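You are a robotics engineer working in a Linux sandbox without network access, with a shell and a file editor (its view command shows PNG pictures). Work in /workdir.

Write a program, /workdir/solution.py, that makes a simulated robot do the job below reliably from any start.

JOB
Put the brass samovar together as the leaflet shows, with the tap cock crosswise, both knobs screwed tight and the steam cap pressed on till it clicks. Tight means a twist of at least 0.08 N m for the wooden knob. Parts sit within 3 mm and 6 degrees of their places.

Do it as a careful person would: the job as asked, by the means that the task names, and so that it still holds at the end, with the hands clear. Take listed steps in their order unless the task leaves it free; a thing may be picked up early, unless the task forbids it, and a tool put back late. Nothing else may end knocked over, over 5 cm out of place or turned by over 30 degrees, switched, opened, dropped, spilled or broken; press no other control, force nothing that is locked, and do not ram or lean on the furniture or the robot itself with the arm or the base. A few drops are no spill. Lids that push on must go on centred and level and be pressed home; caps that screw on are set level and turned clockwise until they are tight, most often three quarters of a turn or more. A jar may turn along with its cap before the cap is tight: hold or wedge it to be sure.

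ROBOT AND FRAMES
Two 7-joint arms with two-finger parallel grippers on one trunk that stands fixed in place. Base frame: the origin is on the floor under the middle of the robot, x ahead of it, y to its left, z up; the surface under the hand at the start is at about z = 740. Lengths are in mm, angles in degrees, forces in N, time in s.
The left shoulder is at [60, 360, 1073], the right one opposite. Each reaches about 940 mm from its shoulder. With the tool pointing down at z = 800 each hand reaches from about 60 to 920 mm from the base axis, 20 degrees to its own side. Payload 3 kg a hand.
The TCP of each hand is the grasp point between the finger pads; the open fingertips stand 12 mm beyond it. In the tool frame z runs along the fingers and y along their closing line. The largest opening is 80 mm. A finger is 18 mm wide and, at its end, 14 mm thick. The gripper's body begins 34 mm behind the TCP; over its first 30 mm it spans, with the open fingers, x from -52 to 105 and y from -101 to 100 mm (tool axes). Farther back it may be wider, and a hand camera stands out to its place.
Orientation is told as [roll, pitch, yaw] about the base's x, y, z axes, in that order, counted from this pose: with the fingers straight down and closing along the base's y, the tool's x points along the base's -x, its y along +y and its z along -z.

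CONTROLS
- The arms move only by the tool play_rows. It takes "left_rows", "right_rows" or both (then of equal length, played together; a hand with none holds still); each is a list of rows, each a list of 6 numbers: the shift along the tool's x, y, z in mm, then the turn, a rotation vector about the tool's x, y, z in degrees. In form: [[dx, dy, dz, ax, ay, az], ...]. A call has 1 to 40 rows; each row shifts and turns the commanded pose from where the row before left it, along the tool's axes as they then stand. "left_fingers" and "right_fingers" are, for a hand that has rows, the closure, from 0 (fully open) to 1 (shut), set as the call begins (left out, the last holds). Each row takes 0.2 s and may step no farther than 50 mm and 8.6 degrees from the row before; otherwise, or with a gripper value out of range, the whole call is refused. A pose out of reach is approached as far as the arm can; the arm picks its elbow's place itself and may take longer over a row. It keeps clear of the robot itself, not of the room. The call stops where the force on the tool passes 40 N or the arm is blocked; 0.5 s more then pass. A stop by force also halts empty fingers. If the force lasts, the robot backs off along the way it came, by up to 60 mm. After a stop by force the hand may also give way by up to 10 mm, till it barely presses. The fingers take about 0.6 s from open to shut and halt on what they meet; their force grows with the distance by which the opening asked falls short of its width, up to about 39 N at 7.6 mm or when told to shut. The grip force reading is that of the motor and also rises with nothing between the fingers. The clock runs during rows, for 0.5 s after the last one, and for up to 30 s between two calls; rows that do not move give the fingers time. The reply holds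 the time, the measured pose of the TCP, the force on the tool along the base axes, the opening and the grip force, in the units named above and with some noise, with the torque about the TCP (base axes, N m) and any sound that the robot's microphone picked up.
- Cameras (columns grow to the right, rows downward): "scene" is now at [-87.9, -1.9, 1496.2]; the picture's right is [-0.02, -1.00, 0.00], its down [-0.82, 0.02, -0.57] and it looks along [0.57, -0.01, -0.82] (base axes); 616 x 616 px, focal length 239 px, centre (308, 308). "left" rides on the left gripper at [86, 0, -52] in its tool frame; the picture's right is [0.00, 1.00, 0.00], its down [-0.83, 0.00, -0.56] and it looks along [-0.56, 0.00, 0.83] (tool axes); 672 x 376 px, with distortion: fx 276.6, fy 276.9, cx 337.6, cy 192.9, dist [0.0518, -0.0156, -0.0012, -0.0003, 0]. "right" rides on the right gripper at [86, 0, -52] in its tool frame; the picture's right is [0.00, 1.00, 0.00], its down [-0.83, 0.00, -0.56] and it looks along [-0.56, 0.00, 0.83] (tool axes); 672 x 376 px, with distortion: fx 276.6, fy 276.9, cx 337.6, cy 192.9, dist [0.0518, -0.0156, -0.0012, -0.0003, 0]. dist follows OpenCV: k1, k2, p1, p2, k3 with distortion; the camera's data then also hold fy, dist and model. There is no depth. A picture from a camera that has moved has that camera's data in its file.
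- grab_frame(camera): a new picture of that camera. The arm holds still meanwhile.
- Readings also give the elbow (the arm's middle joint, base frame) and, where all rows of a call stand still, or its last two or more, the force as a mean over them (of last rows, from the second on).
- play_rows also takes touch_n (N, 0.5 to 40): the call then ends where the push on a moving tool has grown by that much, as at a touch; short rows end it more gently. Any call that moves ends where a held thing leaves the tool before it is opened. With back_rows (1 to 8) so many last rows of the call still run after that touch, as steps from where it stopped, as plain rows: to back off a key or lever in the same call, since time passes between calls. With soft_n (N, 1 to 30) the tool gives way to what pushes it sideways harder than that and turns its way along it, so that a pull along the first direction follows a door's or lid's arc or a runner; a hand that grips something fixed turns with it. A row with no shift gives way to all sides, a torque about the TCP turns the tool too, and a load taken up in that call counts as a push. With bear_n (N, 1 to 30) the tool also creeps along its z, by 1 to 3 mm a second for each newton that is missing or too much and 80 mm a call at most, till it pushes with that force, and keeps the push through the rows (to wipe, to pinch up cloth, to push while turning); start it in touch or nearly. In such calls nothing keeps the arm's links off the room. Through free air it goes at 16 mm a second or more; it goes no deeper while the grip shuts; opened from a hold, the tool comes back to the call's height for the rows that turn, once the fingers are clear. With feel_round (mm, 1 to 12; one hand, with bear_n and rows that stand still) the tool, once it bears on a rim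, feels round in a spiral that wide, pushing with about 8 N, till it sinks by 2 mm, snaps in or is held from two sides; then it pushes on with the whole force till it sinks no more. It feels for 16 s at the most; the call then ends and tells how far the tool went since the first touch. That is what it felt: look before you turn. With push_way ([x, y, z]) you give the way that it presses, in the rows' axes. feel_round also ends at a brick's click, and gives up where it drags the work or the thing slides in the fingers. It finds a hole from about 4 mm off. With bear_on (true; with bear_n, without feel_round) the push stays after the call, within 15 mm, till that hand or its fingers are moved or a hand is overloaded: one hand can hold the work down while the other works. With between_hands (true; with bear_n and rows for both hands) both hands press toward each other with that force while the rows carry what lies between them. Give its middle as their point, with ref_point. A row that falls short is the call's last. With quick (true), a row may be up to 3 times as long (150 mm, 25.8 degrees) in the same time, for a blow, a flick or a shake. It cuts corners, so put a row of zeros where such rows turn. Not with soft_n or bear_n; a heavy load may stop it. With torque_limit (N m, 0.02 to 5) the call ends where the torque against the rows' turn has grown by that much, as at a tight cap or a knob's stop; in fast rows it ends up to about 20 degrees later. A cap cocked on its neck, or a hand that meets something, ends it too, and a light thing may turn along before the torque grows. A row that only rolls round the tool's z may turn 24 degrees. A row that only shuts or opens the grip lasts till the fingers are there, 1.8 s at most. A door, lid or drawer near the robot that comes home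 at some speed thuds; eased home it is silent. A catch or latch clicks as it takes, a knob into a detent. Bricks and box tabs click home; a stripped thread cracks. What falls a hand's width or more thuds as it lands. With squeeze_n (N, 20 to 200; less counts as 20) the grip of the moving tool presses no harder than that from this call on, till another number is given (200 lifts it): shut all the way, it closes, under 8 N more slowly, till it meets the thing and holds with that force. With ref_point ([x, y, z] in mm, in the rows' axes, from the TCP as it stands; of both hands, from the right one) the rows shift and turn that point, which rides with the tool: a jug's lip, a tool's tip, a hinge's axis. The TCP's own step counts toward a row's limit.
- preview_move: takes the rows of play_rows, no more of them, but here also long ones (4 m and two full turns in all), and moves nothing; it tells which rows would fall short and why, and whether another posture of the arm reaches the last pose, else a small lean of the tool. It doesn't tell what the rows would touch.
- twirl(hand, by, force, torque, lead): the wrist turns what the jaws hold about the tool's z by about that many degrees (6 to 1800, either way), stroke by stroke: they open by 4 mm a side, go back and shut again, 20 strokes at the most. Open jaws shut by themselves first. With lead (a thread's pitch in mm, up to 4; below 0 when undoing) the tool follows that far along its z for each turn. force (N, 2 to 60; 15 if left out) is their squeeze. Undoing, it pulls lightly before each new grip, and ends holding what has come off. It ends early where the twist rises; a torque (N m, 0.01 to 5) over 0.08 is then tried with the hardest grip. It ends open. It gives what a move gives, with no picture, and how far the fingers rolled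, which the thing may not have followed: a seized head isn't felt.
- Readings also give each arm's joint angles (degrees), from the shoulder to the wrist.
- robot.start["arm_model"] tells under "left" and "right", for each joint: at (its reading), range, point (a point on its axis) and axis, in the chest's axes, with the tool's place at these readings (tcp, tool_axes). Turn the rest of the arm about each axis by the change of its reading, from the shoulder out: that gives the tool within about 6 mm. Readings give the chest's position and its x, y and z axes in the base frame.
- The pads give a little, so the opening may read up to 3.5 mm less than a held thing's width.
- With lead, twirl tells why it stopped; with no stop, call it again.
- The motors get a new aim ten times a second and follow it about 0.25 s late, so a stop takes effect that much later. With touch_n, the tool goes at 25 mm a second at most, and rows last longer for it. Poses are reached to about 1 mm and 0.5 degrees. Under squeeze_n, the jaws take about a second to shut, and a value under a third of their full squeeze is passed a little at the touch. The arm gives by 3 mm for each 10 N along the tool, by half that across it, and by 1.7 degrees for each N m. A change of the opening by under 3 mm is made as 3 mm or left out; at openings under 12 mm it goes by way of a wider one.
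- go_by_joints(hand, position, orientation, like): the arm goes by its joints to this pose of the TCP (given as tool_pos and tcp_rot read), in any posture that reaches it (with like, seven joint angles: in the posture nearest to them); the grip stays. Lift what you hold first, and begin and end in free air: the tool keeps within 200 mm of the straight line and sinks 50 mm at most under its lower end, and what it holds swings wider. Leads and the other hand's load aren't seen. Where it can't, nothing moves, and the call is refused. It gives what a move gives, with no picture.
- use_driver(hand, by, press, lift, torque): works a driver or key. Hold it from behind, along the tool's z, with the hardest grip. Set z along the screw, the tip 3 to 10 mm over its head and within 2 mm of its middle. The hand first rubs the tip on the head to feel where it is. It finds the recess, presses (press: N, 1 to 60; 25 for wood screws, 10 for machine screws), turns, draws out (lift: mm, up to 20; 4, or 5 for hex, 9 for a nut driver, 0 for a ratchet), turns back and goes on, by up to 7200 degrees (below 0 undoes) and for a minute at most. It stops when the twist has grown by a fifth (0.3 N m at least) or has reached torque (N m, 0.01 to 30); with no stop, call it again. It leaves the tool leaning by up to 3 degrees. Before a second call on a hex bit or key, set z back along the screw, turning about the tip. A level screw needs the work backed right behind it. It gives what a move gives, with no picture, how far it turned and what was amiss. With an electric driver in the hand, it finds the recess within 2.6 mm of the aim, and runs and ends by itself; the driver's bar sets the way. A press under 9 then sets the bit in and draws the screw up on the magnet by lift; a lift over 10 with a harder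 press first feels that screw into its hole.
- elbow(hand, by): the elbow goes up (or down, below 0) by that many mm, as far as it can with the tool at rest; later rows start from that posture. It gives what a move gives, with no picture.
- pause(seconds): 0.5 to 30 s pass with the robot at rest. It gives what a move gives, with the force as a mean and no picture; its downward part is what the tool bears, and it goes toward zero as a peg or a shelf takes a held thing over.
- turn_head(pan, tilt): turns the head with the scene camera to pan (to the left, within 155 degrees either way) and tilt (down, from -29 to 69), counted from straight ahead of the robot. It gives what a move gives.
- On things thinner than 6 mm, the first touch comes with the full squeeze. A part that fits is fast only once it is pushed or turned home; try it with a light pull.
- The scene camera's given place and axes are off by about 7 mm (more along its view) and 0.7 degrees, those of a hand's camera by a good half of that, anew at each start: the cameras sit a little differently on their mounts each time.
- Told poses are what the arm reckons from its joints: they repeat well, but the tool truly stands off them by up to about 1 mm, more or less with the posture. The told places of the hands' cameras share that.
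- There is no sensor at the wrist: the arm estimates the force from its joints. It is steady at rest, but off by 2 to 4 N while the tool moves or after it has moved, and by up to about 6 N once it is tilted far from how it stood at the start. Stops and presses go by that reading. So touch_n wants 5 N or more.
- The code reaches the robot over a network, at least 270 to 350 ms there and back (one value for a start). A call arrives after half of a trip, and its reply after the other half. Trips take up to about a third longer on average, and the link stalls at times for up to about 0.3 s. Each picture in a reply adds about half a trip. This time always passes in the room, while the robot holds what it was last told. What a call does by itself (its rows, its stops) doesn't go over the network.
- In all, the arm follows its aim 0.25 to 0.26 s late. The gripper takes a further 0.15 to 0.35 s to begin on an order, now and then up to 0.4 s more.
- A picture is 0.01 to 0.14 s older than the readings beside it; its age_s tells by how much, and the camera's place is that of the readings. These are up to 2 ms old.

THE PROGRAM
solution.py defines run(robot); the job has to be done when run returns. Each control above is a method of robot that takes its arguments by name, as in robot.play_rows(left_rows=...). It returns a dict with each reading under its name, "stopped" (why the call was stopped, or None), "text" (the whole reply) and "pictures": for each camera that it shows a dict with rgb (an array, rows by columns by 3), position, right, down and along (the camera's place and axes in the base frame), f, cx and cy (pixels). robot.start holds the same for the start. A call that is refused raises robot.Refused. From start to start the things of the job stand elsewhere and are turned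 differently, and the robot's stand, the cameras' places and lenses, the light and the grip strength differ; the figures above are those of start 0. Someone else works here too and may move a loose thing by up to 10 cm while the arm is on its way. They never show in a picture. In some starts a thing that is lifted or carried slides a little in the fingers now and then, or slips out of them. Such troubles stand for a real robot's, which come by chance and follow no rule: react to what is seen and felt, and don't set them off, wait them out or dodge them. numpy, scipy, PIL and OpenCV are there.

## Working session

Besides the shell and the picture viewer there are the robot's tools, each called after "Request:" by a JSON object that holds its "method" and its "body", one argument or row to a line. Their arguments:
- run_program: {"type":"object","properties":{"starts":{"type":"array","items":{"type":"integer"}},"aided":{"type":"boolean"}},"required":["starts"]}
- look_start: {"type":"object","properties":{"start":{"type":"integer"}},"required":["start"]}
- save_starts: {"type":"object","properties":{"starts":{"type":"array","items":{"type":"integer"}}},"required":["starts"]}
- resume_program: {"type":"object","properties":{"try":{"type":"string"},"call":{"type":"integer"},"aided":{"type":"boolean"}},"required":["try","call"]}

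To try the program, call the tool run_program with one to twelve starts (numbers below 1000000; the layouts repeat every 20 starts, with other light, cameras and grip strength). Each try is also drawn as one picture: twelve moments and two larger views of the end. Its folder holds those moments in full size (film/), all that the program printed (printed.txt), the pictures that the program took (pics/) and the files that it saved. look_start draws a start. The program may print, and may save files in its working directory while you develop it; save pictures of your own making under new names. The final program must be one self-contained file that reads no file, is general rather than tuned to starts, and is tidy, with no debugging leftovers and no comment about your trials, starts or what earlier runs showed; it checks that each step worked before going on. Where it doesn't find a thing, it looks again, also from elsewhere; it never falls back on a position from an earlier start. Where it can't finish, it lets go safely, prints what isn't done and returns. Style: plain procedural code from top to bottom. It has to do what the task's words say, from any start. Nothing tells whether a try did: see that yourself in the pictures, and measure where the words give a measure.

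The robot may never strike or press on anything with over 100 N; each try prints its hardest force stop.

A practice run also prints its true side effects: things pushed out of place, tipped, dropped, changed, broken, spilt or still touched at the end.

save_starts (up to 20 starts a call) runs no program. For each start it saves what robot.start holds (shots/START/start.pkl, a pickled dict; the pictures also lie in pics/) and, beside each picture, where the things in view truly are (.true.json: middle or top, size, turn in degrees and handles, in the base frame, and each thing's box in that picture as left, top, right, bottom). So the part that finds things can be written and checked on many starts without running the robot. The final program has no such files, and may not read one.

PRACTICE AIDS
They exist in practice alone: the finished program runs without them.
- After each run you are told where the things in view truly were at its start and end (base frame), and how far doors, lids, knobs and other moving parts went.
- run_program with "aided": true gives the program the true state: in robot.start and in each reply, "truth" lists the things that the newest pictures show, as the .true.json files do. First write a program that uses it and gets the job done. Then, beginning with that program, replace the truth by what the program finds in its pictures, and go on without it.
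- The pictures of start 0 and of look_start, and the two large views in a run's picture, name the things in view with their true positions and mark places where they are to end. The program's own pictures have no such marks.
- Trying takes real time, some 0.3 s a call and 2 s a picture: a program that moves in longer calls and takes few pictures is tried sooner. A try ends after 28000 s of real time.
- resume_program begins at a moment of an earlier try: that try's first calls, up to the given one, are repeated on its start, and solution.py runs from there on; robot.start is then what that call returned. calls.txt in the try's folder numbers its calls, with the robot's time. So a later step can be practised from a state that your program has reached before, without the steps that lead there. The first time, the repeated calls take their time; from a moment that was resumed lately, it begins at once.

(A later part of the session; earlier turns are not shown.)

```bash
cd /workdir && ls && wc -l src/*.py && cat build.py && cat tail.py
```

```text
build.py
cal1.py
cal4.pkl
core.py
dev.py
e1.py
e2.py
e3.py
e4.py
e5.py
e6.py
e7.py
e8.py
e9.py
lib.py
lib2.py
montage.py
pics
prof.py
runs
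shots
solution.py
src
src_c4
start0
t.py
t1.py
t10.py
t2.py
t3.py
t4.py
t5.py
t6.py
t7.py
t8.py
t9.py
tail.py
v1.py
view1.py
view2.py
vis.py
   93 src/a_base.py
  136 src/b_parts.py
  352 src/b_vision.py
  191 src/c_motion.py
  285 src/d_plan.py
  199 src/e_look.py
  352 src/f_task.py
 1608 total
import sys,glob
src=''.join(open(f).read() for f in sorted(glob.glob('/workdir/src/[a-f]_*.py')))
src=src.rstrip('\n')+'\n'
open('/workdir/core.py','w').write(src)
if len(sys.argv)>1:
    tail=''.join(open(f).read() for f in sys.argv[1:] if f!='final')
    open('/workdir/solution.py','w').write(src+('\n\n'+tail if tail else ''))
# ---- debug tail
import pickle, traceback, time
np.set_printoptions(precision=1, suppress=True, linewidth=220)
DBG = {'n': 0, 'shots': [], 'stack': [], 'truth': {}}
LOG = open('log.txt', 'w')
def log(*a):
    print(f"{LINK['readings'].get('clock', 0):6.0f} #{DBG['n']}", ' ' * len(DBG['stack']), *a, file=LOG, flush=True)
def short(v):
    if isinstance(v, np.ndarray) and v.shape == (4, 4): return f'<{v[0,3]:.1f} {v[1,3]:.1f} {v[2,3]:.1f} y{bearing(v[:3,0]):.1f} l{lean_of(v):.1f}>'
    if isinstance(v, np.ndarray): return str(v) if v.size < 8 else f'arr{v.shape}'
    if isinstance(v, (float, np.floating)): return f'{v:.2f}'
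    if isinstance(v, dict): return 'view' if 'picture' in v else '{' + ' '.join(f'{k}:{short(x)}' for k, x in v.items()) + '}' if len(v) < 3 else '{..}'
    if isinstance(v, (list, tuple)): return '(' + ' '.join(short(x) for x in v) + ')' if len(v) < 6 else f'[{len(v)}]'
    return str(v)
def traced(name):
    f = globals()[name]
    def g(*a, **k):
        log('>' + name, *[short(x) for x in a]); DBG['stack'].append(name + ':' + ','.join(x for x in a if isinstance(x, str)))
        try: r = f(*a, **k)
        except Trouble as e: log('!TROUBLE', e); raise
        finally: DBG['stack'].pop()
        if r is not None: log('<' + name, short(r))
        return r
    globals()[name] = g
for _n in DEBUG_NAMES if 'DEBUG_NAMES' in globals() else 'take_stock calibrate locate find_seat inspect pick release lower set_down move_aside hand_over hover insert insert_cock screw_tight press_on fit choose_site let_go fit_on_table turn_lid meeting'.split():
    if _n in globals(): traced(_n)
_refine = refine
def refine(poses, freedom, views, *a, **k):
    out, shares = _refine(poses, freedom, views, *a, **k)
    log('refine', len(views), a[1:] or '', *[f'{p} {shares[p]:.2f} {short(out[p])} d{(out[p] - poses[p])[:3, 3]}' for p in freedom if len(freedom) < 3],
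        *[np.r_[MOUNT[h][:3, 3], rotation_of(MOUNT[h])] for h in k.get('tune', ())])
    return out, shares
_search = search
def search(part, *a):
    r = _search(part, *a); log('search', part, short(r)); return r
_call = call
def call(control, **k):
    r = _call(control, **k); DBG['n'] += 1
    for t in r.get('truth') or []: DBG['truth'][t['name'] + (str(round(t['centre'][2] / 100)) + str(round(t['centre'][1] / 30)) if 'knob' in t['name'] else '')] = t
    if control != 'grab_frame':
        h = k.get('hand') or ('left' if 'left_rows' in k else 'right')
        odd = {x: v for x, v in r.items() if not x.startswith(('left_', 'right_', 'chest', 'head')) and "allow a turn" not in x and x not in ("clock", "text", "truth", "pictures") and v is not None}
        log('  .', control[:5], h[0], len(k.get(h + '_rows', [])), {x: v for x, v in k.items() if not x.endswith('rows') and x != 'hand'} or '', short(tool_of(h)), 'F', np.array(r[h + '_wrist_force']),
            'o', r[h + '_opening'], 'j7', r[h + '_joint angles'][6], round(posture(h, tool_of(h))[3]), odd or '', r['text'] if control == 'twirl' and r.get('fingers rolled', 0) < 350 else '')
    else: DBG['last'] = r.get('truth')
    return r
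_snap = snap
def snap(hand, *a):
    v = _snap(hand, *a)
    DBG['shots'].append(dict(n=DBG['n'] + 1, h=hand, pic={k: x for k, x in v['picture'].items() if k != 'rgb'}, tool=v['tool'], width=reading(hand, 'opening'), tag='/'.join(DBG['stack']),
                             truth=DBG['last'], POSE=dict(POSE), HELD=dict(HELD), FITTED=list(FITTED), MOUNT=dict(MOUNT), other=tool_of(OTHER[hand]), other_width=reading(OTHER[hand], 'opening')))
    log('snap', len(DBG['shots']) - 1, hand)
    return v
_run = run
def run(robot):
    t = time.time()
    try: _run(robot)
    except Exception: print(traceback.format_exc()[-700:]); log(traceback.format_exc())
    pickle.dump(DBG['shots'], open('meta.pkl', 'wb')); pickle.dump((ROOM, POSE), open('room.pkl', 'wb'))
    print('END', len(FITTED), LINK['readings']['clock'], f'real {time.time() - t:.0f}')
```

```bash
cd /workdir && cat src/a_base.py src/b_parts.py
```

```text
"""Put the brass samovar together with two arms and their hand cameras.

Poses are 4 x 4 matrices in the base frame; lengths are in mm and angles in degrees.
"""
import cv2
import numpy as np
from scipy.ndimage import distance_transform_edt, map_coordinates
from scipy.optimize import least_squares
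from scipy.spatial import ConvexHull
from scipy.spatial.transform import Rotation

HANDS = ('left', 'right')
SIDE = {'left': 1, 'right': -1}
OTHER = {'left': 'right', 'right': 'left'}
TABLE = 740.0

LINK = {}       # the robot and its newest readings
AIM = {}        # hand -> the pose that it was last sent to, while it is known
HELD = {}       # hand -> (part, the part's pose in the tool frame)
TRACE = {}      # hand -> the outline of what it holds, as its camera saw it after the grip
POSE = {}       # part -> the pose in which it rests, or rested last
FITTED = []     # the parts that are in their places on the samovar
ROOM = {}       # the table's top, what else stands on it, and the samovar's site
MOUNT = {}      # hand -> the correction of its camera's told pose
BIAS = {}       # hand -> the correction of its told position


class Trouble(Exception):
    """A step did not work out."""


# ---------------------------------------------------------------- geometry

def shift(x=0.0, y=0.0, z=0.0):
    pose = np.eye(4)
    pose[:3, 3] = x, y, z
    return pose


def turn(x=0.0, y=0.0, z=0.0):
    """The pose that a rotation vector gives."""
    pose = np.eye(4)
    pose[:3, :3] = cv2.Rodrigues(np.radians([x, y, z]))[0]
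    return pose


def inverse(pose):
    return np.linalg.inv(pose)


def apply(pose, points):
    return np.asarray(points, float) @ pose[:3, :3].T + pose[:3, 3]


def rotation_of(pose):
    return Rotation.from_matrix(pose[:3, :3]).as_rotvec(degrees=True)


def length(vector):
    return np.linalg.norm(vector, axis=-1)


def wrap(angle):
    return (angle + 180) % 360 - 180


def bearing(vector):
    return np.degrees(np.arctan2(vector[1], vector[0]))


def lean_of(pose):
    """How far a pose's z axis leans from the vertical."""
    return np.degrees(np.arccos(min(1.0, abs(pose[2, 2]))))


def nudge(pose, change, pivot=None):
    """Shift a pose and turn it about a pivot (its own origin if none), both in base axes."""
    pivot = pose[:3, 3] if pivot is None else pivot
    return shift(*pivot + change[:3]) @ turn(*change[3:]) @ shift(*-pivot) @ pose


def raised(pose, height):
    return shift(z=height) @ pose


UPRIGHT = np.eye(4)
DOWN = turn(y=180)
CAMERA = shift(86.4, 0, -52.1) @ turn(y=-34.2) @ turn(z=90)     # in the tool frame


def tool_at(point, yaw=0.0, tilt=0.0):
    return shift(*point) @ turn(z=yaw) @ turn(y=tilt) @ DOWN


# ---------------------------------------------------------------- the parts' shapes

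def block(xs, ys, zs):
    return np.array([(x, y, z) for x in xs for y in ys for z in zs], float)


def lathe(*profile, x=0.0, y=0.0):
    """Points on a turned surface, from (radius, height) pairs."""
    count = 48 if max(radius for radius, _ in profile) > 15 else 24
    angles = np.linspace(0, 2 * np.pi, count, endpoint=False)
    return np.array([(x + radius * np.cos(a), y + radius * np.sin(a), z)
                     for radius, z in profile for a in angles])


def disc(radius, z, x=0.0):
    return lathe((radius, z), (radius, z + 0.1), x=x)


def rod(start, end, radius):
    axis = np.subtract(end, start)
    ring = lathe((radius, 0))[::2, :2] @ np.linalg.svd([axis])[2][1:]
    return np.vstack([ring + start, ring + end])


def piece(colour, points, label=''):
    """A convex piece of one colour; a hole is a dark disc."""
    faces = np.unique(ConvexHull(points).equations.round(3), axis=0)
    return {'colour': colour, 'points': points, 'faces': faces, 'label': label}


# Every part stands on its origin. On the finished samovar all x axes point the way of the tap.
SHAPES = {
    'foot': [piece('brass', lathe((65.6, 0.5), (65.6, 7.5), (38, 27))),
             piece('brass', lathe((35.5, 24), (35.5, 61.5))),
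             piece('hole', disc(30.7, 60.8))],
    'grate': [piece('iron', lathe((29.6, 0.5), (29.6, 3.5))),
              piece('iron', lathe((6, 3), (7.5, 18), (7.5, 25.5)))],
    'boiler': [piece('brass', lathe((41, 0), (48, 8), (69.5, 42), (77.7, 72), (78.7, 92), (73, 125))),
               piece('copper', lathe((23.5, 126), (23.5, 168))),
               piece('hole', disc(19.8, 168), 'chimney'),
               piece('brass', rod((68, 0, 40), (114, 0, 40), 6.7)),
               piece('brass', lathe((11, 25), (11, 53.3), x=122.5), 'socket'),
               piece('hole', disc(6.5, 53.3, x=122.5), 'socket'),
               piece('brass', rod((134, 0, 40), (150, 0, 38), 5)),
               piece('brass', rod((151, 0, 37), (155, 0, 15), 4.5)),
               piece('wood', rod((-22, 108, 109), (22, 108, 109), 7.3)),
               piece('wood', rod((-22, -108, 109), (22, -108, 109), 7.3))],
    'cock': [piece('brass', lathe((5.6, 1), (5.9, 22))),
             piece('brass', lathe((9.3, 22.3), (9.3, 26))),
             piece('brass', np.array([(x, side * y, z) for x in (-2.8, 2.8) for side in (-1, 1)
                                      for y, z in ((5, 26), (16, 36), (19, 48), (10, 58))], float))],
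    'lid': [piece('brass', lathe((65, 0.5), (73.2, 6.5), (73.2, 10.3))),
            piece('brass', lathe((28, 10), (28, 29))),
            piece('steel', lathe((2.6, 11), (2.6, 21), y=58), 'stud 1'),
            piece('steel', lathe((2.6, 11), (2.6, 21), y=-58), 'stud 2'),
            piece('brass', lathe((4.3, 11), (4.3, 21), x=-56), 'vent'),
            piece('hole', disc(1.8, 21, x=-56), 'vent')],
    'knob': [piece('wood', lathe((6.7, 0.3), (6.9, 13))),
             piece('wood', lathe((6.7, 12), (10.1, 19), (9.8, 30.7), (6.7, 34.3)))],
    'cap': [piece('copper', lathe((7.8, 0.2), (7.8, 16.3), (2.3, 19.3))),
            piece('copper', lathe((2.2, 19), (2.2, 23)))],
    'crown': [piece('brass', lathe((28.7, 0.5), (29.5, 26), (29.5, 39.6))),
              piece('hole', disc(18.8, 29))],
    'teapot': [piece('china', lathe((24, 0.5), (24, 11))),
               piece('china', lathe((25, 10), (38, 21), (40.5, 34), (37, 47), (25, 60))),
               piece('china', lathe((24, 58), (24, 71.7))),
               piece('hole', disc(20.2, 71.7)),
               piece('china', rod((0, -36, 28), (0, -57, 37), 6)),
               piece('china', rod((0, -57, 38), (0, -63, 59), 5.6)),
               piece('china', rod((0, -62, 56), (0, -72, 66), 5.2)),
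               piece('china', rod((0, 34, 52), (0, 56, 56), 4.3)),
               piece('china', rod((0, 56, 56), (0, 65, 44), 4.3)),
               piece('china', rod((0, 65, 44), (0, 52, 29), 4.3))],
    'teapot lid': [piece('china', lathe((19.7, 0), (19.7, 6))),
                   piece('red', lathe((24.2, 6), (24.2, 8.5), (6, 15))),
                   piece('china', lathe((5, 15), (7.7, 20), (7.7, 28), (5, 30)))],
    'block': [piece('wood', block((-22, 22), (-22, 22), (0, 30)))],
}

# For finding a part: its colour, the height and radius of its bulk, and the yaws worth trying.
BULK = {'boiler': ('brass', 80, 70, range(0, 360, 8)),
        'lid': ('brass', 10, 68, [0]),
        'foot': ('brass', 12, 58, [0]),
        'teapot': ('china', 42, 34, range(0, 360, 10)),
        'block': ('wood', 25, 20, range(0, 90, 15)),
        'crown': ('brass', 25, 28, [0]),
        'grate': ('iron', 3, 28, [0]),
        'teapot lid': ('red', 9, 22, [0]),
        'cock': ('brass', 40, 9, range(0, 180, 15)),
        'knob': ('wood', 24, 9, [0]),
        'cap': ('copper', 12, 7, [0])}

# The ways in which a part can lie on its side, with its bulk over the origin.
LYING = {'knob': [shift(z=10.5) @ turn(y=tilt) @ shift(z=-19) for tilt in (92, 79.5)],
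         'cap': [shift(z=8) @ turn(y=90) @ shift(z=-10)],
         'cock': [shift(z=6.3) @ turn(y=101.5) @ shift(z=-40)],
         'crown': [shift(z=29.5) @ turn(y=90) @ shift(z=-20)]}

# For taking a part upright: the height of the TCP on it, and its width there.
GRIPS = {'foot': (50, 72), 'grate': (20, 14.6), 'boiler': (153, 47), 'cock': (46, 37), 'lid': (29, 55.6),
         'knob': (31, 19.2), 'cap': (20.5, 15), 'crown': (35, 58), 'teapot': (75, 47.6),
         'teapot lid': (26, 15)}

# For taking it lying: the same at its lower end and at its middle, and its length if it has flat ends.
SIDE_GRIPS = {'knob': ((2, 13), (17.3, 20), 34), 'cap': ((-3, 15), (11.6, 15), 23),
              'cock': ((4, 11.4), (12, 11.4), None), 'crown': ((5, 57.6), (20, 58), None)}

# In the leaflet's order: what a part goes on, its place there, how deep it goes in, what marks the spot.
SEATS = {'grate': ('foot', (0, 0, 46), 16, None),
         'boiler': ('foot', (0, 0, 54), 8, None),
         'cock': ('boiler', (122.5, 0, 32), 21, 'socket'),
         'lid': ('boiler', (0, 0, 119), 45, 'chimney'),
         'knob 1': ('lid', (0, 58, 11), 11, 'stud 1'),
         'knob 2': ('lid', (0, -58, 11), 11, 'stud 2'),
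         'cap': ('lid', (-56, 0, 11), 10, 'vent'),
         'crown': ('boiler', (0, 0, 148), 20, 'chimney'),
         'teapot': ('crown', (0, 0, 30), 10, None),
         'teapot lid': ('teapot', (0, 0, 66.5), 6, None)}


def kind(part):
    return part.rstrip(' 12')


def lies(part, pose):
    return kind(part) in LYING and lean_of(pose) > 45


def rest_of(part, pose):
    """The way of resting on the table that comes nearest to a pose."""
    return min([UPRIGHT, *LYING.get(kind(part), [])], key=lambda rest: abs(rest[2, 2] - pose[2, 2]))


def resting(rest, x, y, yaw):
    return shift(x, y, TABLE) @ turn(z=yaw) @ rest
```

```bash
cd /workdir && cat src/b_vision.py src/c_motion.py
```

```text
# ---------------------------------------------------------------- pictures

def ramp(values, low, high):
    return np.clip((values - low) / (high - low), 0, 1)


def finger_pieces(width):
    inner = width / 2
    pad = block((-11, 11), (inner - 0.5, inner + 15), (-10, 13))
    stalk = np.vstack([block((-11, 11), (inner + 4, inner + 16), [-7]),
                       block((-15, 15), (inner + 14, inner + 32), [-36])])
    return [piece('finger', points * (1, side, 1)) for points in (pad, stalk) for side in (1, -1)]


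def make_view(hand, picture, width):
    """A picture with its colour features: signed ones for edges, memberships for areas."""
    smooth = cv2.GaussianBlur(picture['rgb'].astype(np.float32), (0, 0), 0.8) + 6
    red, green, blue = smooth.transpose(2, 0, 1)
    yellow, ruddy = (red - blue) / (red + blue), (red - green) / (red + green)
    bluish = (yellow < -0.09) & (ruddy < -0.04) & (green < blue)
    level = np.median(green[bluish]) if bluish.mean() > 0.02 else np.median(green)
    tint = np.median(yellow[bluish]) if bluish.mean() > 0.02 else -0.2
    light, warmth = green / level, yellow - tint
    grey = ramp(warmth, 0.08, 0.14) * ramp(yellow, 0.2, 0.14) * ramp(ruddy, -0.08, -0.05)
    wood = ramp(yellow, 0.02, 0.12) * ramp(ruddy / np.maximum(yellow, 0.05), 0.3, 0.42)
    red_part = ramp(ruddy, 0.1, 0.2) * ramp(ruddy / np.maximum(yellow, 0.05), 0.7, 0.9)
    brass = ramp(yellow, 0.1, 0.22) * ramp(ruddy / np.maximum(yellow, 0.05), 0.5, 0.38)
    darkness = -0.5 * np.sqrt(light * (1 + ruddy))
    axes = np.linalg.svd(np.array([picture['right'], picture['down'], picture['along']], float).T)
    camera = shift(*picture['position'])
    camera[:3, :3] = axes[0] @ axes[2]
    tool = camera @ inverse(CAMERA)
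    return {'hand': hand, 'picture': picture, 'camera': camera, 'tool': tool,
            'fingers': [(part, tool) for part in finger_pieces(width)],
            'edges': {'brass': yellow, 'steel': -yellow, 'iron': darkness + warmth / 2, 'hole': darkness,
                      'wood': 1.5 * ruddy, 'copper': 1.5 * ruddy, 'red': ruddy,
                      'china': 0.25 * np.minimum(red, blue) / level},
            'areas': {'brass': brass, 'wood': wood * (1 - red_part), 'copper': wood, 'red': red_part,
                      'iron': ramp(warmth, 0.06, 0.14) * ramp(yellow, 0.2, 0.12) * ramp(light, 0.95, 0.75),
                      'china': np.maximum(grey * ramp(light, 0.5, 0.8), red_part / 2),
                      'table': ramp(warmth, 0.15, 0.08) * ramp(green / blue, 1.02, 0.96)}}


def camera_of(view):
    return view['camera'] @ MOUNT.get(view['hand'], np.eye(4))


def project(view, points, camera=None):
    """Pixel places of points; those that are out of the lens's field land far outside."""
    picture = view['picture']
    local = apply(inverse(camera_of(view) if camera is None else camera), points)
    depth = np.maximum(local[..., 2], 1.0)
    x, y = local[..., 0] / depth, local[..., 1] / depth
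    k1, k2, p1, p2, k3 = picture['dist']
    square = np.minimum(x * x + y * y, 2.6)
    gain = 1 + square * (k1 + square * (k2 + square * k3))
    cross = np.clip(2 * x * y, -3, 3)
    u = x * gain + p1 * cross + p2 * (square + 2 * np.minimum(x * x, 3))
    v = y * gain + p2 * cross + p1 * (square + 2 * np.minimum(y * y, 3))
    pixels = np.stack([picture['f'] * u + picture['cx'], picture['fy'] * v + picture['cy']], -1)
    return np.clip(pixels, -4000, 4000)


def sample(image, pixels):
    """Values of an image at pixel places, 0 outside it."""
    return map_coordinates(image, [pixels[..., 1], pixels[..., 0]], order=1)


def pieces_of(poses):
    return [(shape, pose) for part, pose in poses.items() for shape in SHAPES[kind(part)]]


def cover(view, pieces, margin=0):
    """The pixels that the pieces cover."""
    mask = np.zeros(view['picture']['rgb'].shape[:2], np.uint8)
    for shape, pose in pieces:
        pixels = project(view, apply(pose, shape['points'])).round().astype(np.int32)
        if np.abs(pixels).max() < 4000:
            cv2.fillConvexPoly(mask, cv2.convexHull(pixels), 1)
    return cv2.dilate(mask, np.ones((2 * margin + 1,) * 2, np.uint8)).astype(np.float32)


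def hidden(points, eye, shape, pose):
    """Which points a convex piece hides from the eye."""
    local = apply(inverse(pose), np.vstack([points, eye]))
    heights = local @ shape['faces'][:, :3].T + shape['faces'][:, 3] + 0.8
    start, end = heights[:-1], heights[-1]
    crossing = start / (start - end + 1e-9)
    enter = np.where(start > 0, np.where(end < 0, crossing, 2), 0).max(1)
    return enter < np.where((start <= 0) & (end > 0), crossing, 1).min(1)


def contour(view, shape, pose, spacing):
    """Points along a piece's outline in the part's frame, their pixels and outward normals."""
    pixels = project(view, apply(pose, shape['points']))
    ring = cv2.convexHull(pixels.astype(np.float32), returnPoints=False)[:, 0]
    ring = np.append(ring, ring[0])
    sides = np.diff(pixels[ring], axis=0)
    way = np.append(0, np.cumsum(length(sides)))
    stops = np.linspace(0, way[-1], int(np.clip(way[-1] / spacing, 12, 90)), endpoint=False)
    points = np.stack([np.interp(stops, way, column) for column in shape['points'][ring].T], -1)
    sides = sides[np.clip(np.searchsorted(way, stops, 'right') - 1, 0, len(sides) - 1)]
    normals = np.c_[sides[:, 1], -sides[:, 0]] / np.maximum(length(sides), 1e-6)[:, None]
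    return points, project(view, apply(pose, points)), normals


def in_picture(view, pixels, margin):
    height, width = view['picture']['rgb'].shape[:2]
    return ((pixels > margin) & (pixels < (width - 1 - margin, height - 1 - margin))).all(-1)


# ---------------------------------------------------------------- fitting shapes to edges

def outline(view, part, poses, label=None):
    """The stretches of a part's outline that can be seen, piece by piece."""
    eye = camera_of(view)[:3, 3]
    near = {name: pose for name, pose in poses.items() if length(pose[:2, 3] - poses[part][:2, 3]) < 300}
    others = pieces_of(near) + view['fingers']
    spots = [project(view, apply(pose, shape['points'])) for shape, pose in others]
    fingers = cover(view, view['fingers'], 2)
    stretches = []
    for shape in SHAPES[kind(part)]:
        if label and not shape['label'].startswith(label):
            continue
        points, pixels, normals = contour(view, shape, poses[part], 2.5)
        seen = in_picture(view, pixels, 5)
        if not seen.any():
            continue
        world = apply(poses[part], points)
        low, high = pixels.min(0) - 3, pixels.max(0) + 3
        alike = []
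        for (other, pose), spot in zip(others, spots):
            if (other is shape and pose is poses[part]) or (spot.min(0) > high).any() or (spot.max(0) < low).any():
                continue
            if other['colour'] == shape['colour']:
                alike.append((other, pose))
            if not (shape['colour'] == 'hole' and pose is poses[part]):
                seen &= ~hidden(world, eye, other, pose)
        behind = np.maximum(cover(view, alike), fingers if part in dict(HELD.values()) else 0)
        seen &= sample(behind, pixels + 2.5 * normals) < 0.3
        if seen.any():
            stretches.append((shape['colour'], points[seen], pixels[seen], normals[seen]))
    return stretches


def find_edges(view, stretches, reach):
    """The steepest fall of each piece's colour across its outline: points, edge pixels, normals."""
    steps = np.arange(-reach - 1.5, reach + 1.51, 0.5)
    found = [np.zeros((0, 7))]
    for colour, points, pixels, normals in stretches:
        profile = sample(view['edges'][colour], pixels[:, None] + steps[:, None] * normals[:, None])
        fall, places = profile[:, :-4] - profile[:, 4:], steps[2:-2]
        best = (fall * (1 - 0.3 * (places / reach) ** 2))[:, 1:-1].argmax(1) + 1
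        before, peak, after = (fall[np.arange(len(best)), best + k] for k in (-1, 0, 1))
        offsets = places[best] + 0.25 * (before - after) / np.minimum(before - 2 * peak + after, -1e-6)
        good = (peak > 0.045) & (np.abs(offsets - places[best]) < 0.5) & in_picture(view, pixels, reach + 2)
        found.append(np.c_[points, pixels + offsets[:, None] * normals, normals][good])
    found = np.vstack(found)
    return found[:, :3], found[:, 3:5], found[:, 5:]


def refine(poses, freedom, views, reaches=(6, 4, 2.5, 2), label=None, tune=(), pivot=None):
    """Fit poses to the edges in the views, and with tune also those hands' camera mounts.

    freedom gives each fitted part's likely error along and about the base axes (0: fixed).
    Returns the poses and, for each fitted part, the share of its outline that lies on edges.
    """
    poses, first = dict(poses), dict(poses)
    spread = np.array(list(freedom.values()) + [(3, 3, 8, 0.5, 0.5, 0.5)] * len(tune), float)
    slots = {name: index for index, name in enumerate([*freedom, *tune])}
    mounts = {hand: MOUNT.get(hand, np.eye(4)) for hand in HANDS}

    def unpack(values):
        changes = np.zeros(spread.shape)
        changes[spread > 0] = values[1:] * spread[spread > 0]
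        return ({part: nudge(first[part], changes[slots[part]], pivot) for part in freedom},
                {hand: mounts[hand] @ nudge(np.eye(4), changes[slots[hand]]) for hand in tune})

    def misfits(values):
        trial, tuned = unpack(values)
        return [((project(view, apply(trial[part], points),
                          view['camera'] @ tuned.get(view['hand'], mounts[view['hand']])) - pixels)
                 * normals).sum(1) + 0.15 * values[0] for part, view, points, pixels, normals in marks]

    values = np.zeros(1 + np.count_nonzero(spread))
    for reach in reaches:
        marks, counts = [], dict.fromkeys(freedom, 0)
        for part in freedom:
            for view in views:
                stretches = outline(view, part, poses, label)
                counts[part] += sum(len(stretch[1]) for stretch in stretches)
                marks.append((part, view, *find_edges(view, stretches, reach)))
        scale = max(0.4, reach / 5)
        for _ in range(3):
            errors = np.concatenate(misfits(values))
            slopes = np.array([np.concatenate(misfits(values + step)) - errors
                               for step in np.eye(len(values)) * 0.01]).T / 0.01
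            weights = 0.5 / (scale ** 2 + errors ** 2)
            values = values - np.linalg.solve(slopes.T * weights @ slopes + np.eye(len(values)),
                                              slopes.T * weights @ errors + values)
        trial, tuned = unpack(values)
        poses.update(trial)
        MOUNT.update(tuned)
    shares = dict.fromkeys(freedom, 0.0)
    for mark, errors in zip(marks, misfits(values)):
        shares[mark[0]] += np.count_nonzero(np.abs(errors) < 1.2) / (counts[mark[0]] + 8)
    return poses, shares


def contrast(part, poses, views, label):
    """How well the colours fall off across the outline of a part's labelled pieces."""
    falls = [sample(view['edges'][colour], pixels - 1.5 * normals)
             - sample(view['edges'][colour], pixels + 1.5 * normals)
             for view in views for colour, _, pixels, normals in outline(view, part, poses, label)]
    return np.clip(np.concatenate(falls + [np.zeros(8)]), -0.25, 0.25).mean()


# ---------------------------------------------------------------- finding parts by colour

def free_pixels(view, poses):
    return 1 - cover(view, pieces_of(poses) + view['fingers'], 3)


def match(part, trials, shifts, views, frees, depth):
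    """The best of the trial poses and shifts, by the part's colour inside its outline and none outside."""
    best = (0.0, trials[0])
    shapes = [shape for shape in SHAPES[kind(part)] if shape['colour'] not in ('hole', 'steel')]
    for pose in trials:
        total, weight = np.zeros(len(shifts)), np.full(len(shifts), 6.0)
        for view, free in zip(views, frees):
            own = cover(view, [(shape, pose) for shape in shapes])
            for shape in shapes:
                points, pixels, normals = contour(view, shape, pose, 2 * depth)
                keep = sample(own, pixels + 2 * normals) < 0.5
                inward = min(depth, np.ptp(pixels, axis=0).min() / 3)
                pixels = project(view, apply(pose, points[keep])[None] + shifts[:, None])
                inside, outside = pixels - inward * normals[keep], pixels + depth * normals[keep]
                valid = sample(free, inside) * sample(free, outside)
                fits = sample(view['areas'][shape['colour']], inside) * sample(view['areas']['table'], outside)
                total += (valid * fits).sum(1)
                weight += valid.sum(1)
        index = (total / weight).argmax()
        if total[index] / weight[index] > best[0]:
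            best = (total[index] / weight[index], shift(*shifts[index]) @ pose)
    return best


def grid(radius, count):
    return block(np.linspace(-radius, radius, count), np.linspace(-radius, radius, count), [0])


GROUND = np.stack(np.meshgrid(np.arange(240, 1140, 4.0), np.arange(-760, 800, 4.0), [0.0],
                              indexing='ij'), -1)[:, :, 0]


def ground_map(views, frees, colour, height):
    """For each spot of the table, how much the views show a colour at that height, and how many see it."""
    total, weight = 0, 0
    for view, free in zip(views, frees):
        pixels = project(view, GROUND + (0, 0, TABLE + height))
        valid = sample(free, pixels)
        total, weight = total + valid * sample(view['areas'][colour], pixels), weight + valid
    return total / (weight + 0.2), weight


def table_top(views):
    """The spots of the ground grid that lie on the table."""
    share, weight = ground_map(views, [free_pixels(view, {}) for view in views], 'table', 0)
    plain = cv2.morphologyEx((share * weight > 0.6).astype(np.uint8), cv2.MORPH_OPEN, np.ones((7, 7), np.uint8))
    _, labels, stats, _ = cv2.connectedComponentsWithStats(plain)
    if len(stats) < 2:
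        raise Trouble('the table is not to be seen')
    spots = np.argwhere(labels == 1 + stats[1:, cv2.CC_STAT_AREA].argmax())[:, ::-1]
    return cv2.fillConvexPoly(np.zeros_like(plain), cv2.convexHull(spots.astype(np.int32)), 1) > 0


def search(part, rest, views, known, region):
    """Look for a part that rests in some way within a region, apart from the known ones: score and pose."""
    colour, height, radius, yaws = BULK[kind(part)]
    if rest is not UPRIGHT:
        height, yaws = rest[2, 3] + rest[2, 2] * height, range(0, 360, 20)
    frees = [free_pixels(view, known) for view in views]
    share = ground_map(views, frees, colour, height)[0]
    heat = (cv2.GaussianBlur(share, (0, 0), radius / 7) - cv2.GaussianBlur(share, (0, 0), radius / 3 + 2)) * region
    best = (0.0, None)
    for _ in range(6):
        x, y, _ = GROUND[np.unravel_index(heat.argmax(), heat.shape)]
        if heat.max() < 0.08:
            break
        heat[length(GROUND - (x, y, 0)) < 1.3 * radius + 10] = 0
        centre = np.array([x, y, TABLE + height])
        order = sorted((length(camera_of(view)[:3, 3] - centre), index) for index, view in enumerate(views)
                       if in_picture(view, project(view, centre), 10))
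        chosen = [index for _, index in order[:3]]
        some = [views[index] for index in chosen], [frees[index] for index in chosen]
        span = 7 + radius / 3
        rough = [resting(rest, x, y, yaw) for yaw in yaws[::1 if radius < 15 else 4]]
        score, pose = match(part, rough, grid(span, 9), *some, 2 + span / 6)
        if score > best[0] / 2 and score > 0.15:
            x, y = (pose @ inverse(rest))[:2, 3]
            fine = [resting(rest, x, y, yaw) for yaw in yaws]
            best = max(best, match(part, fine, grid(span / 4, 5), *some, 2.2), key=lambda found: found[0])
    return best


# ---------------------------------------------------------------- following a part in the fingers

def edge_field(view):
    """Sharp edges, whichever side is the darker, as the two components of their doubled angle."""
    image = cv2.GaussianBlur(np.log(view['picture']['rgb'].astype(np.float32) + 30), (0, 0), 1.0)
    down, right = np.gradient(image, axis=(0, 1))
    field = np.dstack([(right ** 2 - down ** 2).sum(2), 2 * (right * down).sum(2)])
    return field / (cv2.dilate(length(field), np.ones((5, 5)))[..., None] + 0.0006)


def alignment(field, pixels, normals):
    """From 0 to 1, how well edges with these normals lie at the pixels."""
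    across, along = normals[:, 0] ** 2 - normals[:, 1] ** 2, 2 * normals[:, 0] * normals[:, 1]
    return np.maximum(0, sample(field[..., 0], pixels) * across + sample(field[..., 1], pixels) * along)


def trace(view, part, hold):
    """A held part's outline: points in the tool frame, the edges' offsets from them, and normals."""
    pose = view['tool'] @ hold
    fitted = refine({part: pose}, {part: (1, 1, 1.5, 1, 1, 1)}, [view], (5, 3, 2))[0]
    points, pixels, normals = find_edges(view, outline(view, part, fitted), 2.5)
    steps = np.arange(-1.5, 1.51, 0.1)[:, None, None]
    fits = alignment(edge_field(view), pixels + steps * normals, normals)
    offsets = pixels + steps[fits.argmax(0), 0] * normals - project(view, apply(pose, points))
    sharp = fits.max(0) > 0.5
    return apply(hold, points[sharp]), offsets[sharp], normals[sharp]


def slippage(view, points, offsets, normals):
    """How a traced part has sunk and swung between the fingers, and how well its outline fits then."""
    def change(values):
        return shift(*values[0] * np.cross((0, 1, 0), down) + values[1] * down) @ turn(y=np.degrees(values[2] / lever))

    def scores(trials, edges):
        pixels = project(view, np.array([apply(view['tool'] @ change(values), points) for values in trials]))
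        return alignment(edges, pixels + offsets, normals).mean(1) - 0.04 * trials[:, 0] ** 2

    lever, down, field = length(points[:, ::2]).max(), -view['tool'][2, :3], edge_field(view)
    wide = block([0], np.arange(-2, 25), np.arange(-int(lever / 4), lever / 4))
    found = [(scores(np.zeros((1, 3)), field)[0] + 0.08, np.eye(4))]
    for best in (np.zeros(3), wide[scores(wide, cv2.GaussianBlur(field, (0, 0), 1.2)).argmax()]):
        for step in (0.4, 0.2, 0.1):
            trials = best + step * block(*[range(-2, 3)] * 3)
            best = trials[scores(trials, field).argmax()]
        found.append((scores(best[None], field)[0], change(best)))
    return max(found, key=lambda option: option[0])[::-1]

# ---------------------------------------------------------------- the arms' shape and reach

HAND_BODY = np.vstack([
    block((-14, 14), np.linspace(-101, 101, 15), [-34]),
    block((-30, 30), np.linspace(-101, 101, 11), [-95]),
    block((-52, -32), (-17, 0, 17), (-38, -80)),
    block([91], (-23, 0, 23), [-46]), block([73], (-23, 0, 23), [-59]),
    block([112], (-23, 0, 23), [-75]), block([50], (-15, 15), [-78])])
STILL = [0.0] * 6


def shoulder(hand):
    return np.array([60.0, 360.0 * SIDE[hand], 1073.0])


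def posture(hand, tool):
    """With the elbow up: wrist, elbow, whether the wrist can bend that way, and its roll."""
    axis = tool[:3, 2]
    knuckle = tool[:3, 3] - 207 * axis
    ahead = np.cross(axis, np.cross(knuckle - shoulder(hand), (0, 0, -1)))
    offset = ahead = ahead / length(ahead)
    for _ in range(3):
        wrist = knuckle - 88 * offset
        span = wrist - shoulder(hand)
        flat = np.array([span[0], span[1], 0]) / length(span[:2])
        slope = np.arctan2(span[2], length(span[:2]))
        cosine = (392.7 ** 2 + span @ span - 326.6 ** 2) / (2 * 392.7 * length(span))
        slope -= np.arccos(np.clip(cosine, -1, 1))
        elbow = wrist - 392.7 * (flat * np.cos(slope) + (0, 0, np.sin(slope)))
        forearm = flat * np.cos(slope - 0.21) + (0, 0, np.sin(slope - 0.21))
        across = forearm - axis * (forearm @ axis)
        offset = across / length(across) if length(across - ahead * (across @ ahead)) > 0.07 else ahead
    bend = np.degrees(np.arctan2(forearm @ offset, forearm @ axis))
    roll = SIDE[hand] * np.degrees(np.arctan2(-offset @ tool[:3, 1], -offset @ tool[:3, 0]))
    return wrist, elbow, -18 < bend < 165 and offset @ ahead > 0.3, wrap(roll + 45) - 45


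def stretch(hand, tool):
    return length(posture(hand, tool)[0] - shoulder(hand))


def in_reach(hand, tool):
    wrist, _, bends, roll = posture(hand, tool)
    return 235 < length(wrist - shoulder(hand)) < 706 and bends and -192 < roll < 104


def balls_at(points, radius):
    """Balls as rows of x, y, z and radius."""
    points = np.reshape(points, (-1, 3))
    return np.c_[points, np.full(len(points), radius)]


def finger_balls(tool, width):
    near = block((-9, 0, 9), (width / 2, width / 2 + 14), (12, -9))
    near = np.vstack([near, block((-10, 10), [width / 2 + 26], [-26])])
    return balls_at(apply(tool, np.vstack([near, near * (1, -1, 1)])), 1)


def arm_balls(hand, tool):
    """Balls that cover hand, wrist and forearm, with a margin."""
    wrist, elbow, _, _ = posture(hand, tool)
    return np.vstack([balls_at(apply(tool, HAND_BODY), 4),
                      balls_at(apply(tool, block([0], [0], (-125, -165, -207))), 58),
                      balls_at(wrist + np.linspace(0, 1, 9)[:, None] * (elbow - wrist), 72)])


def gap(balls, cylinders):
    """The least distance, up to 60 mm, between balls and upright cylinders (x, y, radius, top)."""
    low, high = (balls[:, :3] - balls[:, 3:]).min(0) - 60, (balls[:, :3] + balls[:, 3:]).max(0) + 60
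    near = ((cylinders[:, :2] + cylinders[:, 2:3] > low[:2]) & (cylinders[:, :2] - cylinders[:, 2:3] < high[:2]))
    cylinders = cylinders[near.all(1) & (cylinders[:, 3] > low[2])]
    aside = np.hypot(balls[:, :1] - cylinders[:, 0], balls[:, 1:2] - cylinders[:, 1]) - cylinders[:, 2]
    above = balls[:, 2:3] - cylinders[:, 3]
    apart = np.where((aside > 0) & (above > 0), np.hypot(aside, above), np.maximum(aside, above))
    return (apart - balls[:, 3:]).min(initial=60)


# ---------------------------------------------------------------- moving

def call(control, **arguments):
    reply = getattr(LINK['robot'], control)(**arguments)
    if 'left_tool_pos' in reply:
        LINK['readings'] = reply
        LINK['heard'] += str(reply.get('heard', ''))
    return reply


def reading(hand, name):
    return LINK['readings'][hand + '_' + name]


def tool_of(hand):
    pose = shift(*BIAS.get(hand, np.zeros(3)) + reading(hand, 'tool_pos'))
    pose[:3, :3] = Rotation.from_euler('xyz', reading(hand, 'tcp_rot'), degrees=True).as_matrix()
    return pose @ DOWN


def play(hand, rows, width=None, **options):
    """Play rows, however many; gives the last reply."""
    if width is not None:
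        options[hand + '_fingers'] = float(np.clip(1 - width / 80, 0, 1))
    for first in range(0, len(rows), 40):
        reply = call('play_rows', **{hand + '_rows': rows[first:first + 40]}, **options)
        if reply['stopped']:
            break
    return reply


def rows_along(poses, step):
    """Rows that lead through the poses. They are given in tenths; each makes up for the last one's rounding."""
    rows, here = [], poses[0]
    for start, end in zip(poses, poses[1:]):
        way, spin = (end - start)[:3, 3], rotation_of(inverse(start) @ end)
        count = int(max(length(way) / step, length(spin) / 8.3)) + 1
        for share in np.arange(1, count + 1) / count:
            change = inverse(here) @ shift(*way * share) @ start @ turn(*spin * share)
            rows.append([round(float(value), 1) for value in (*change[:3, 3], *rotation_of(change))])
            here = here @ shift(*rows[-1][:3]) @ turn(*rows[-1][3:])
    return rows


def miss(hand, goal):
    """How far the tool is from a goal, a degree counting as 2 mm."""
    error = inverse(tool_of(hand)) @ goal
    return max(length(error[:3, 3]), 2 * length(rotation_of(error)))


def origin(hand):
    """Where the next rows start from. The joints' play is averaged out; a load's sag is not."""
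    if hand not in AIM or miss(hand, AIM[hand]) > 1.5:
        return tool_of(hand)
    error = inverse(AIM[hand]) @ tool_of(hand)
    return AIM[hand] @ nudge(np.eye(4), 0.4 * np.r_[error[:3, 3], rotation_of(error)])


def follow(hand, poses, step, **options):
    """Go through the poses; gives why the move was stopped, or None."""
    stopped = play(hand, rows_along([origin(hand), *poses], step) + [STILL], **options)['stopped']
    AIM[hand] = tool_of(hand) if stopped else poses[-1]
    return stopped


def slide(hand, goal, step=30.0, **options):
    return follow(hand, [goal], step, **options)


def settle(hand, goal):
    """Take out what is left of the way to a pose in free air."""
    for limit in (0.5, 0.7, 0.9):
        if miss(hand, goal) > limit and slide(hand, goal, 10):
            raise Trouble(f'the {hand} hand was stopped near its goal')
    if miss(hand, goal) > 2.5:
        raise Trouble(f'the {hand} hand does not get to its goal')


def polar(hand, tool, roll):
    """A tool pose as bearing and distance from the shoulder, height, lean and unwound yaw."""
    away = tool[:3, 3] - shoulder(hand)
    hinge = np.cross((0, 0, -1), tool[:3, 2])
    lean = hinge * np.degrees(np.arccos(np.clip(-tool[2, 2], -1, 1))) / max(length(hinge), 1e-9)
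    yaw = bearing(-(turn(*-lean) @ tool)[:3, 0])
    wound = bearing(away) + SIDE[hand] * roll
    return np.array([bearing(away), length(away[:2]), tool[2, 3], *lean[:2], wound + wrap(yaw - wound)])


def from_polar(hand, values):
    """The tool pose for polar values, drawn in or out to where the arm reaches."""
    angle, distance, height, lean_x, lean_y, yaw = values
    outward = np.array([np.cos(np.radians(angle)), np.sin(np.radians(angle)), 0])
    tool = turn(lean_x, lean_y) @ turn(z=yaw) @ DOWN
    tool[:3, 3] = shoulder(hand) * (1, 1, 0) + distance * outward + (0, 0, height)
    for _ in range(2):
        reach = stretch(hand, tool)
        tool[:3, 3] += outward * (np.clip(reach, 230, 708) - reach)
    return tool


def route(hand, goal, height, step):
    """Poses that rise to a height, swing round the shoulder and come down on the goal."""
    start = polar(hand, tool_of(hand), reading(hand, 'joint angles')[6])
    end = polar(hand, goal, posture(hand, goal)[3])
    corners = [start, start.copy(), end.copy(), end]
    corners[1][2] = corners[2][2] = height
    poses = []
    for here, there in zip(corners, corners[1:]):
        change = there - here
        way = length([np.radians(change[0]) * max(here[1], there[1]), change[1], change[2]])
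        count = int(np.ceil(max((way - 1) / (0.95 * step), length(change[3:]) / 8, 0)))
        poses += [from_polar(hand, here + change * k / count) for k in range(1, count + 1)]
    return poses[:-1] + [goal]
```

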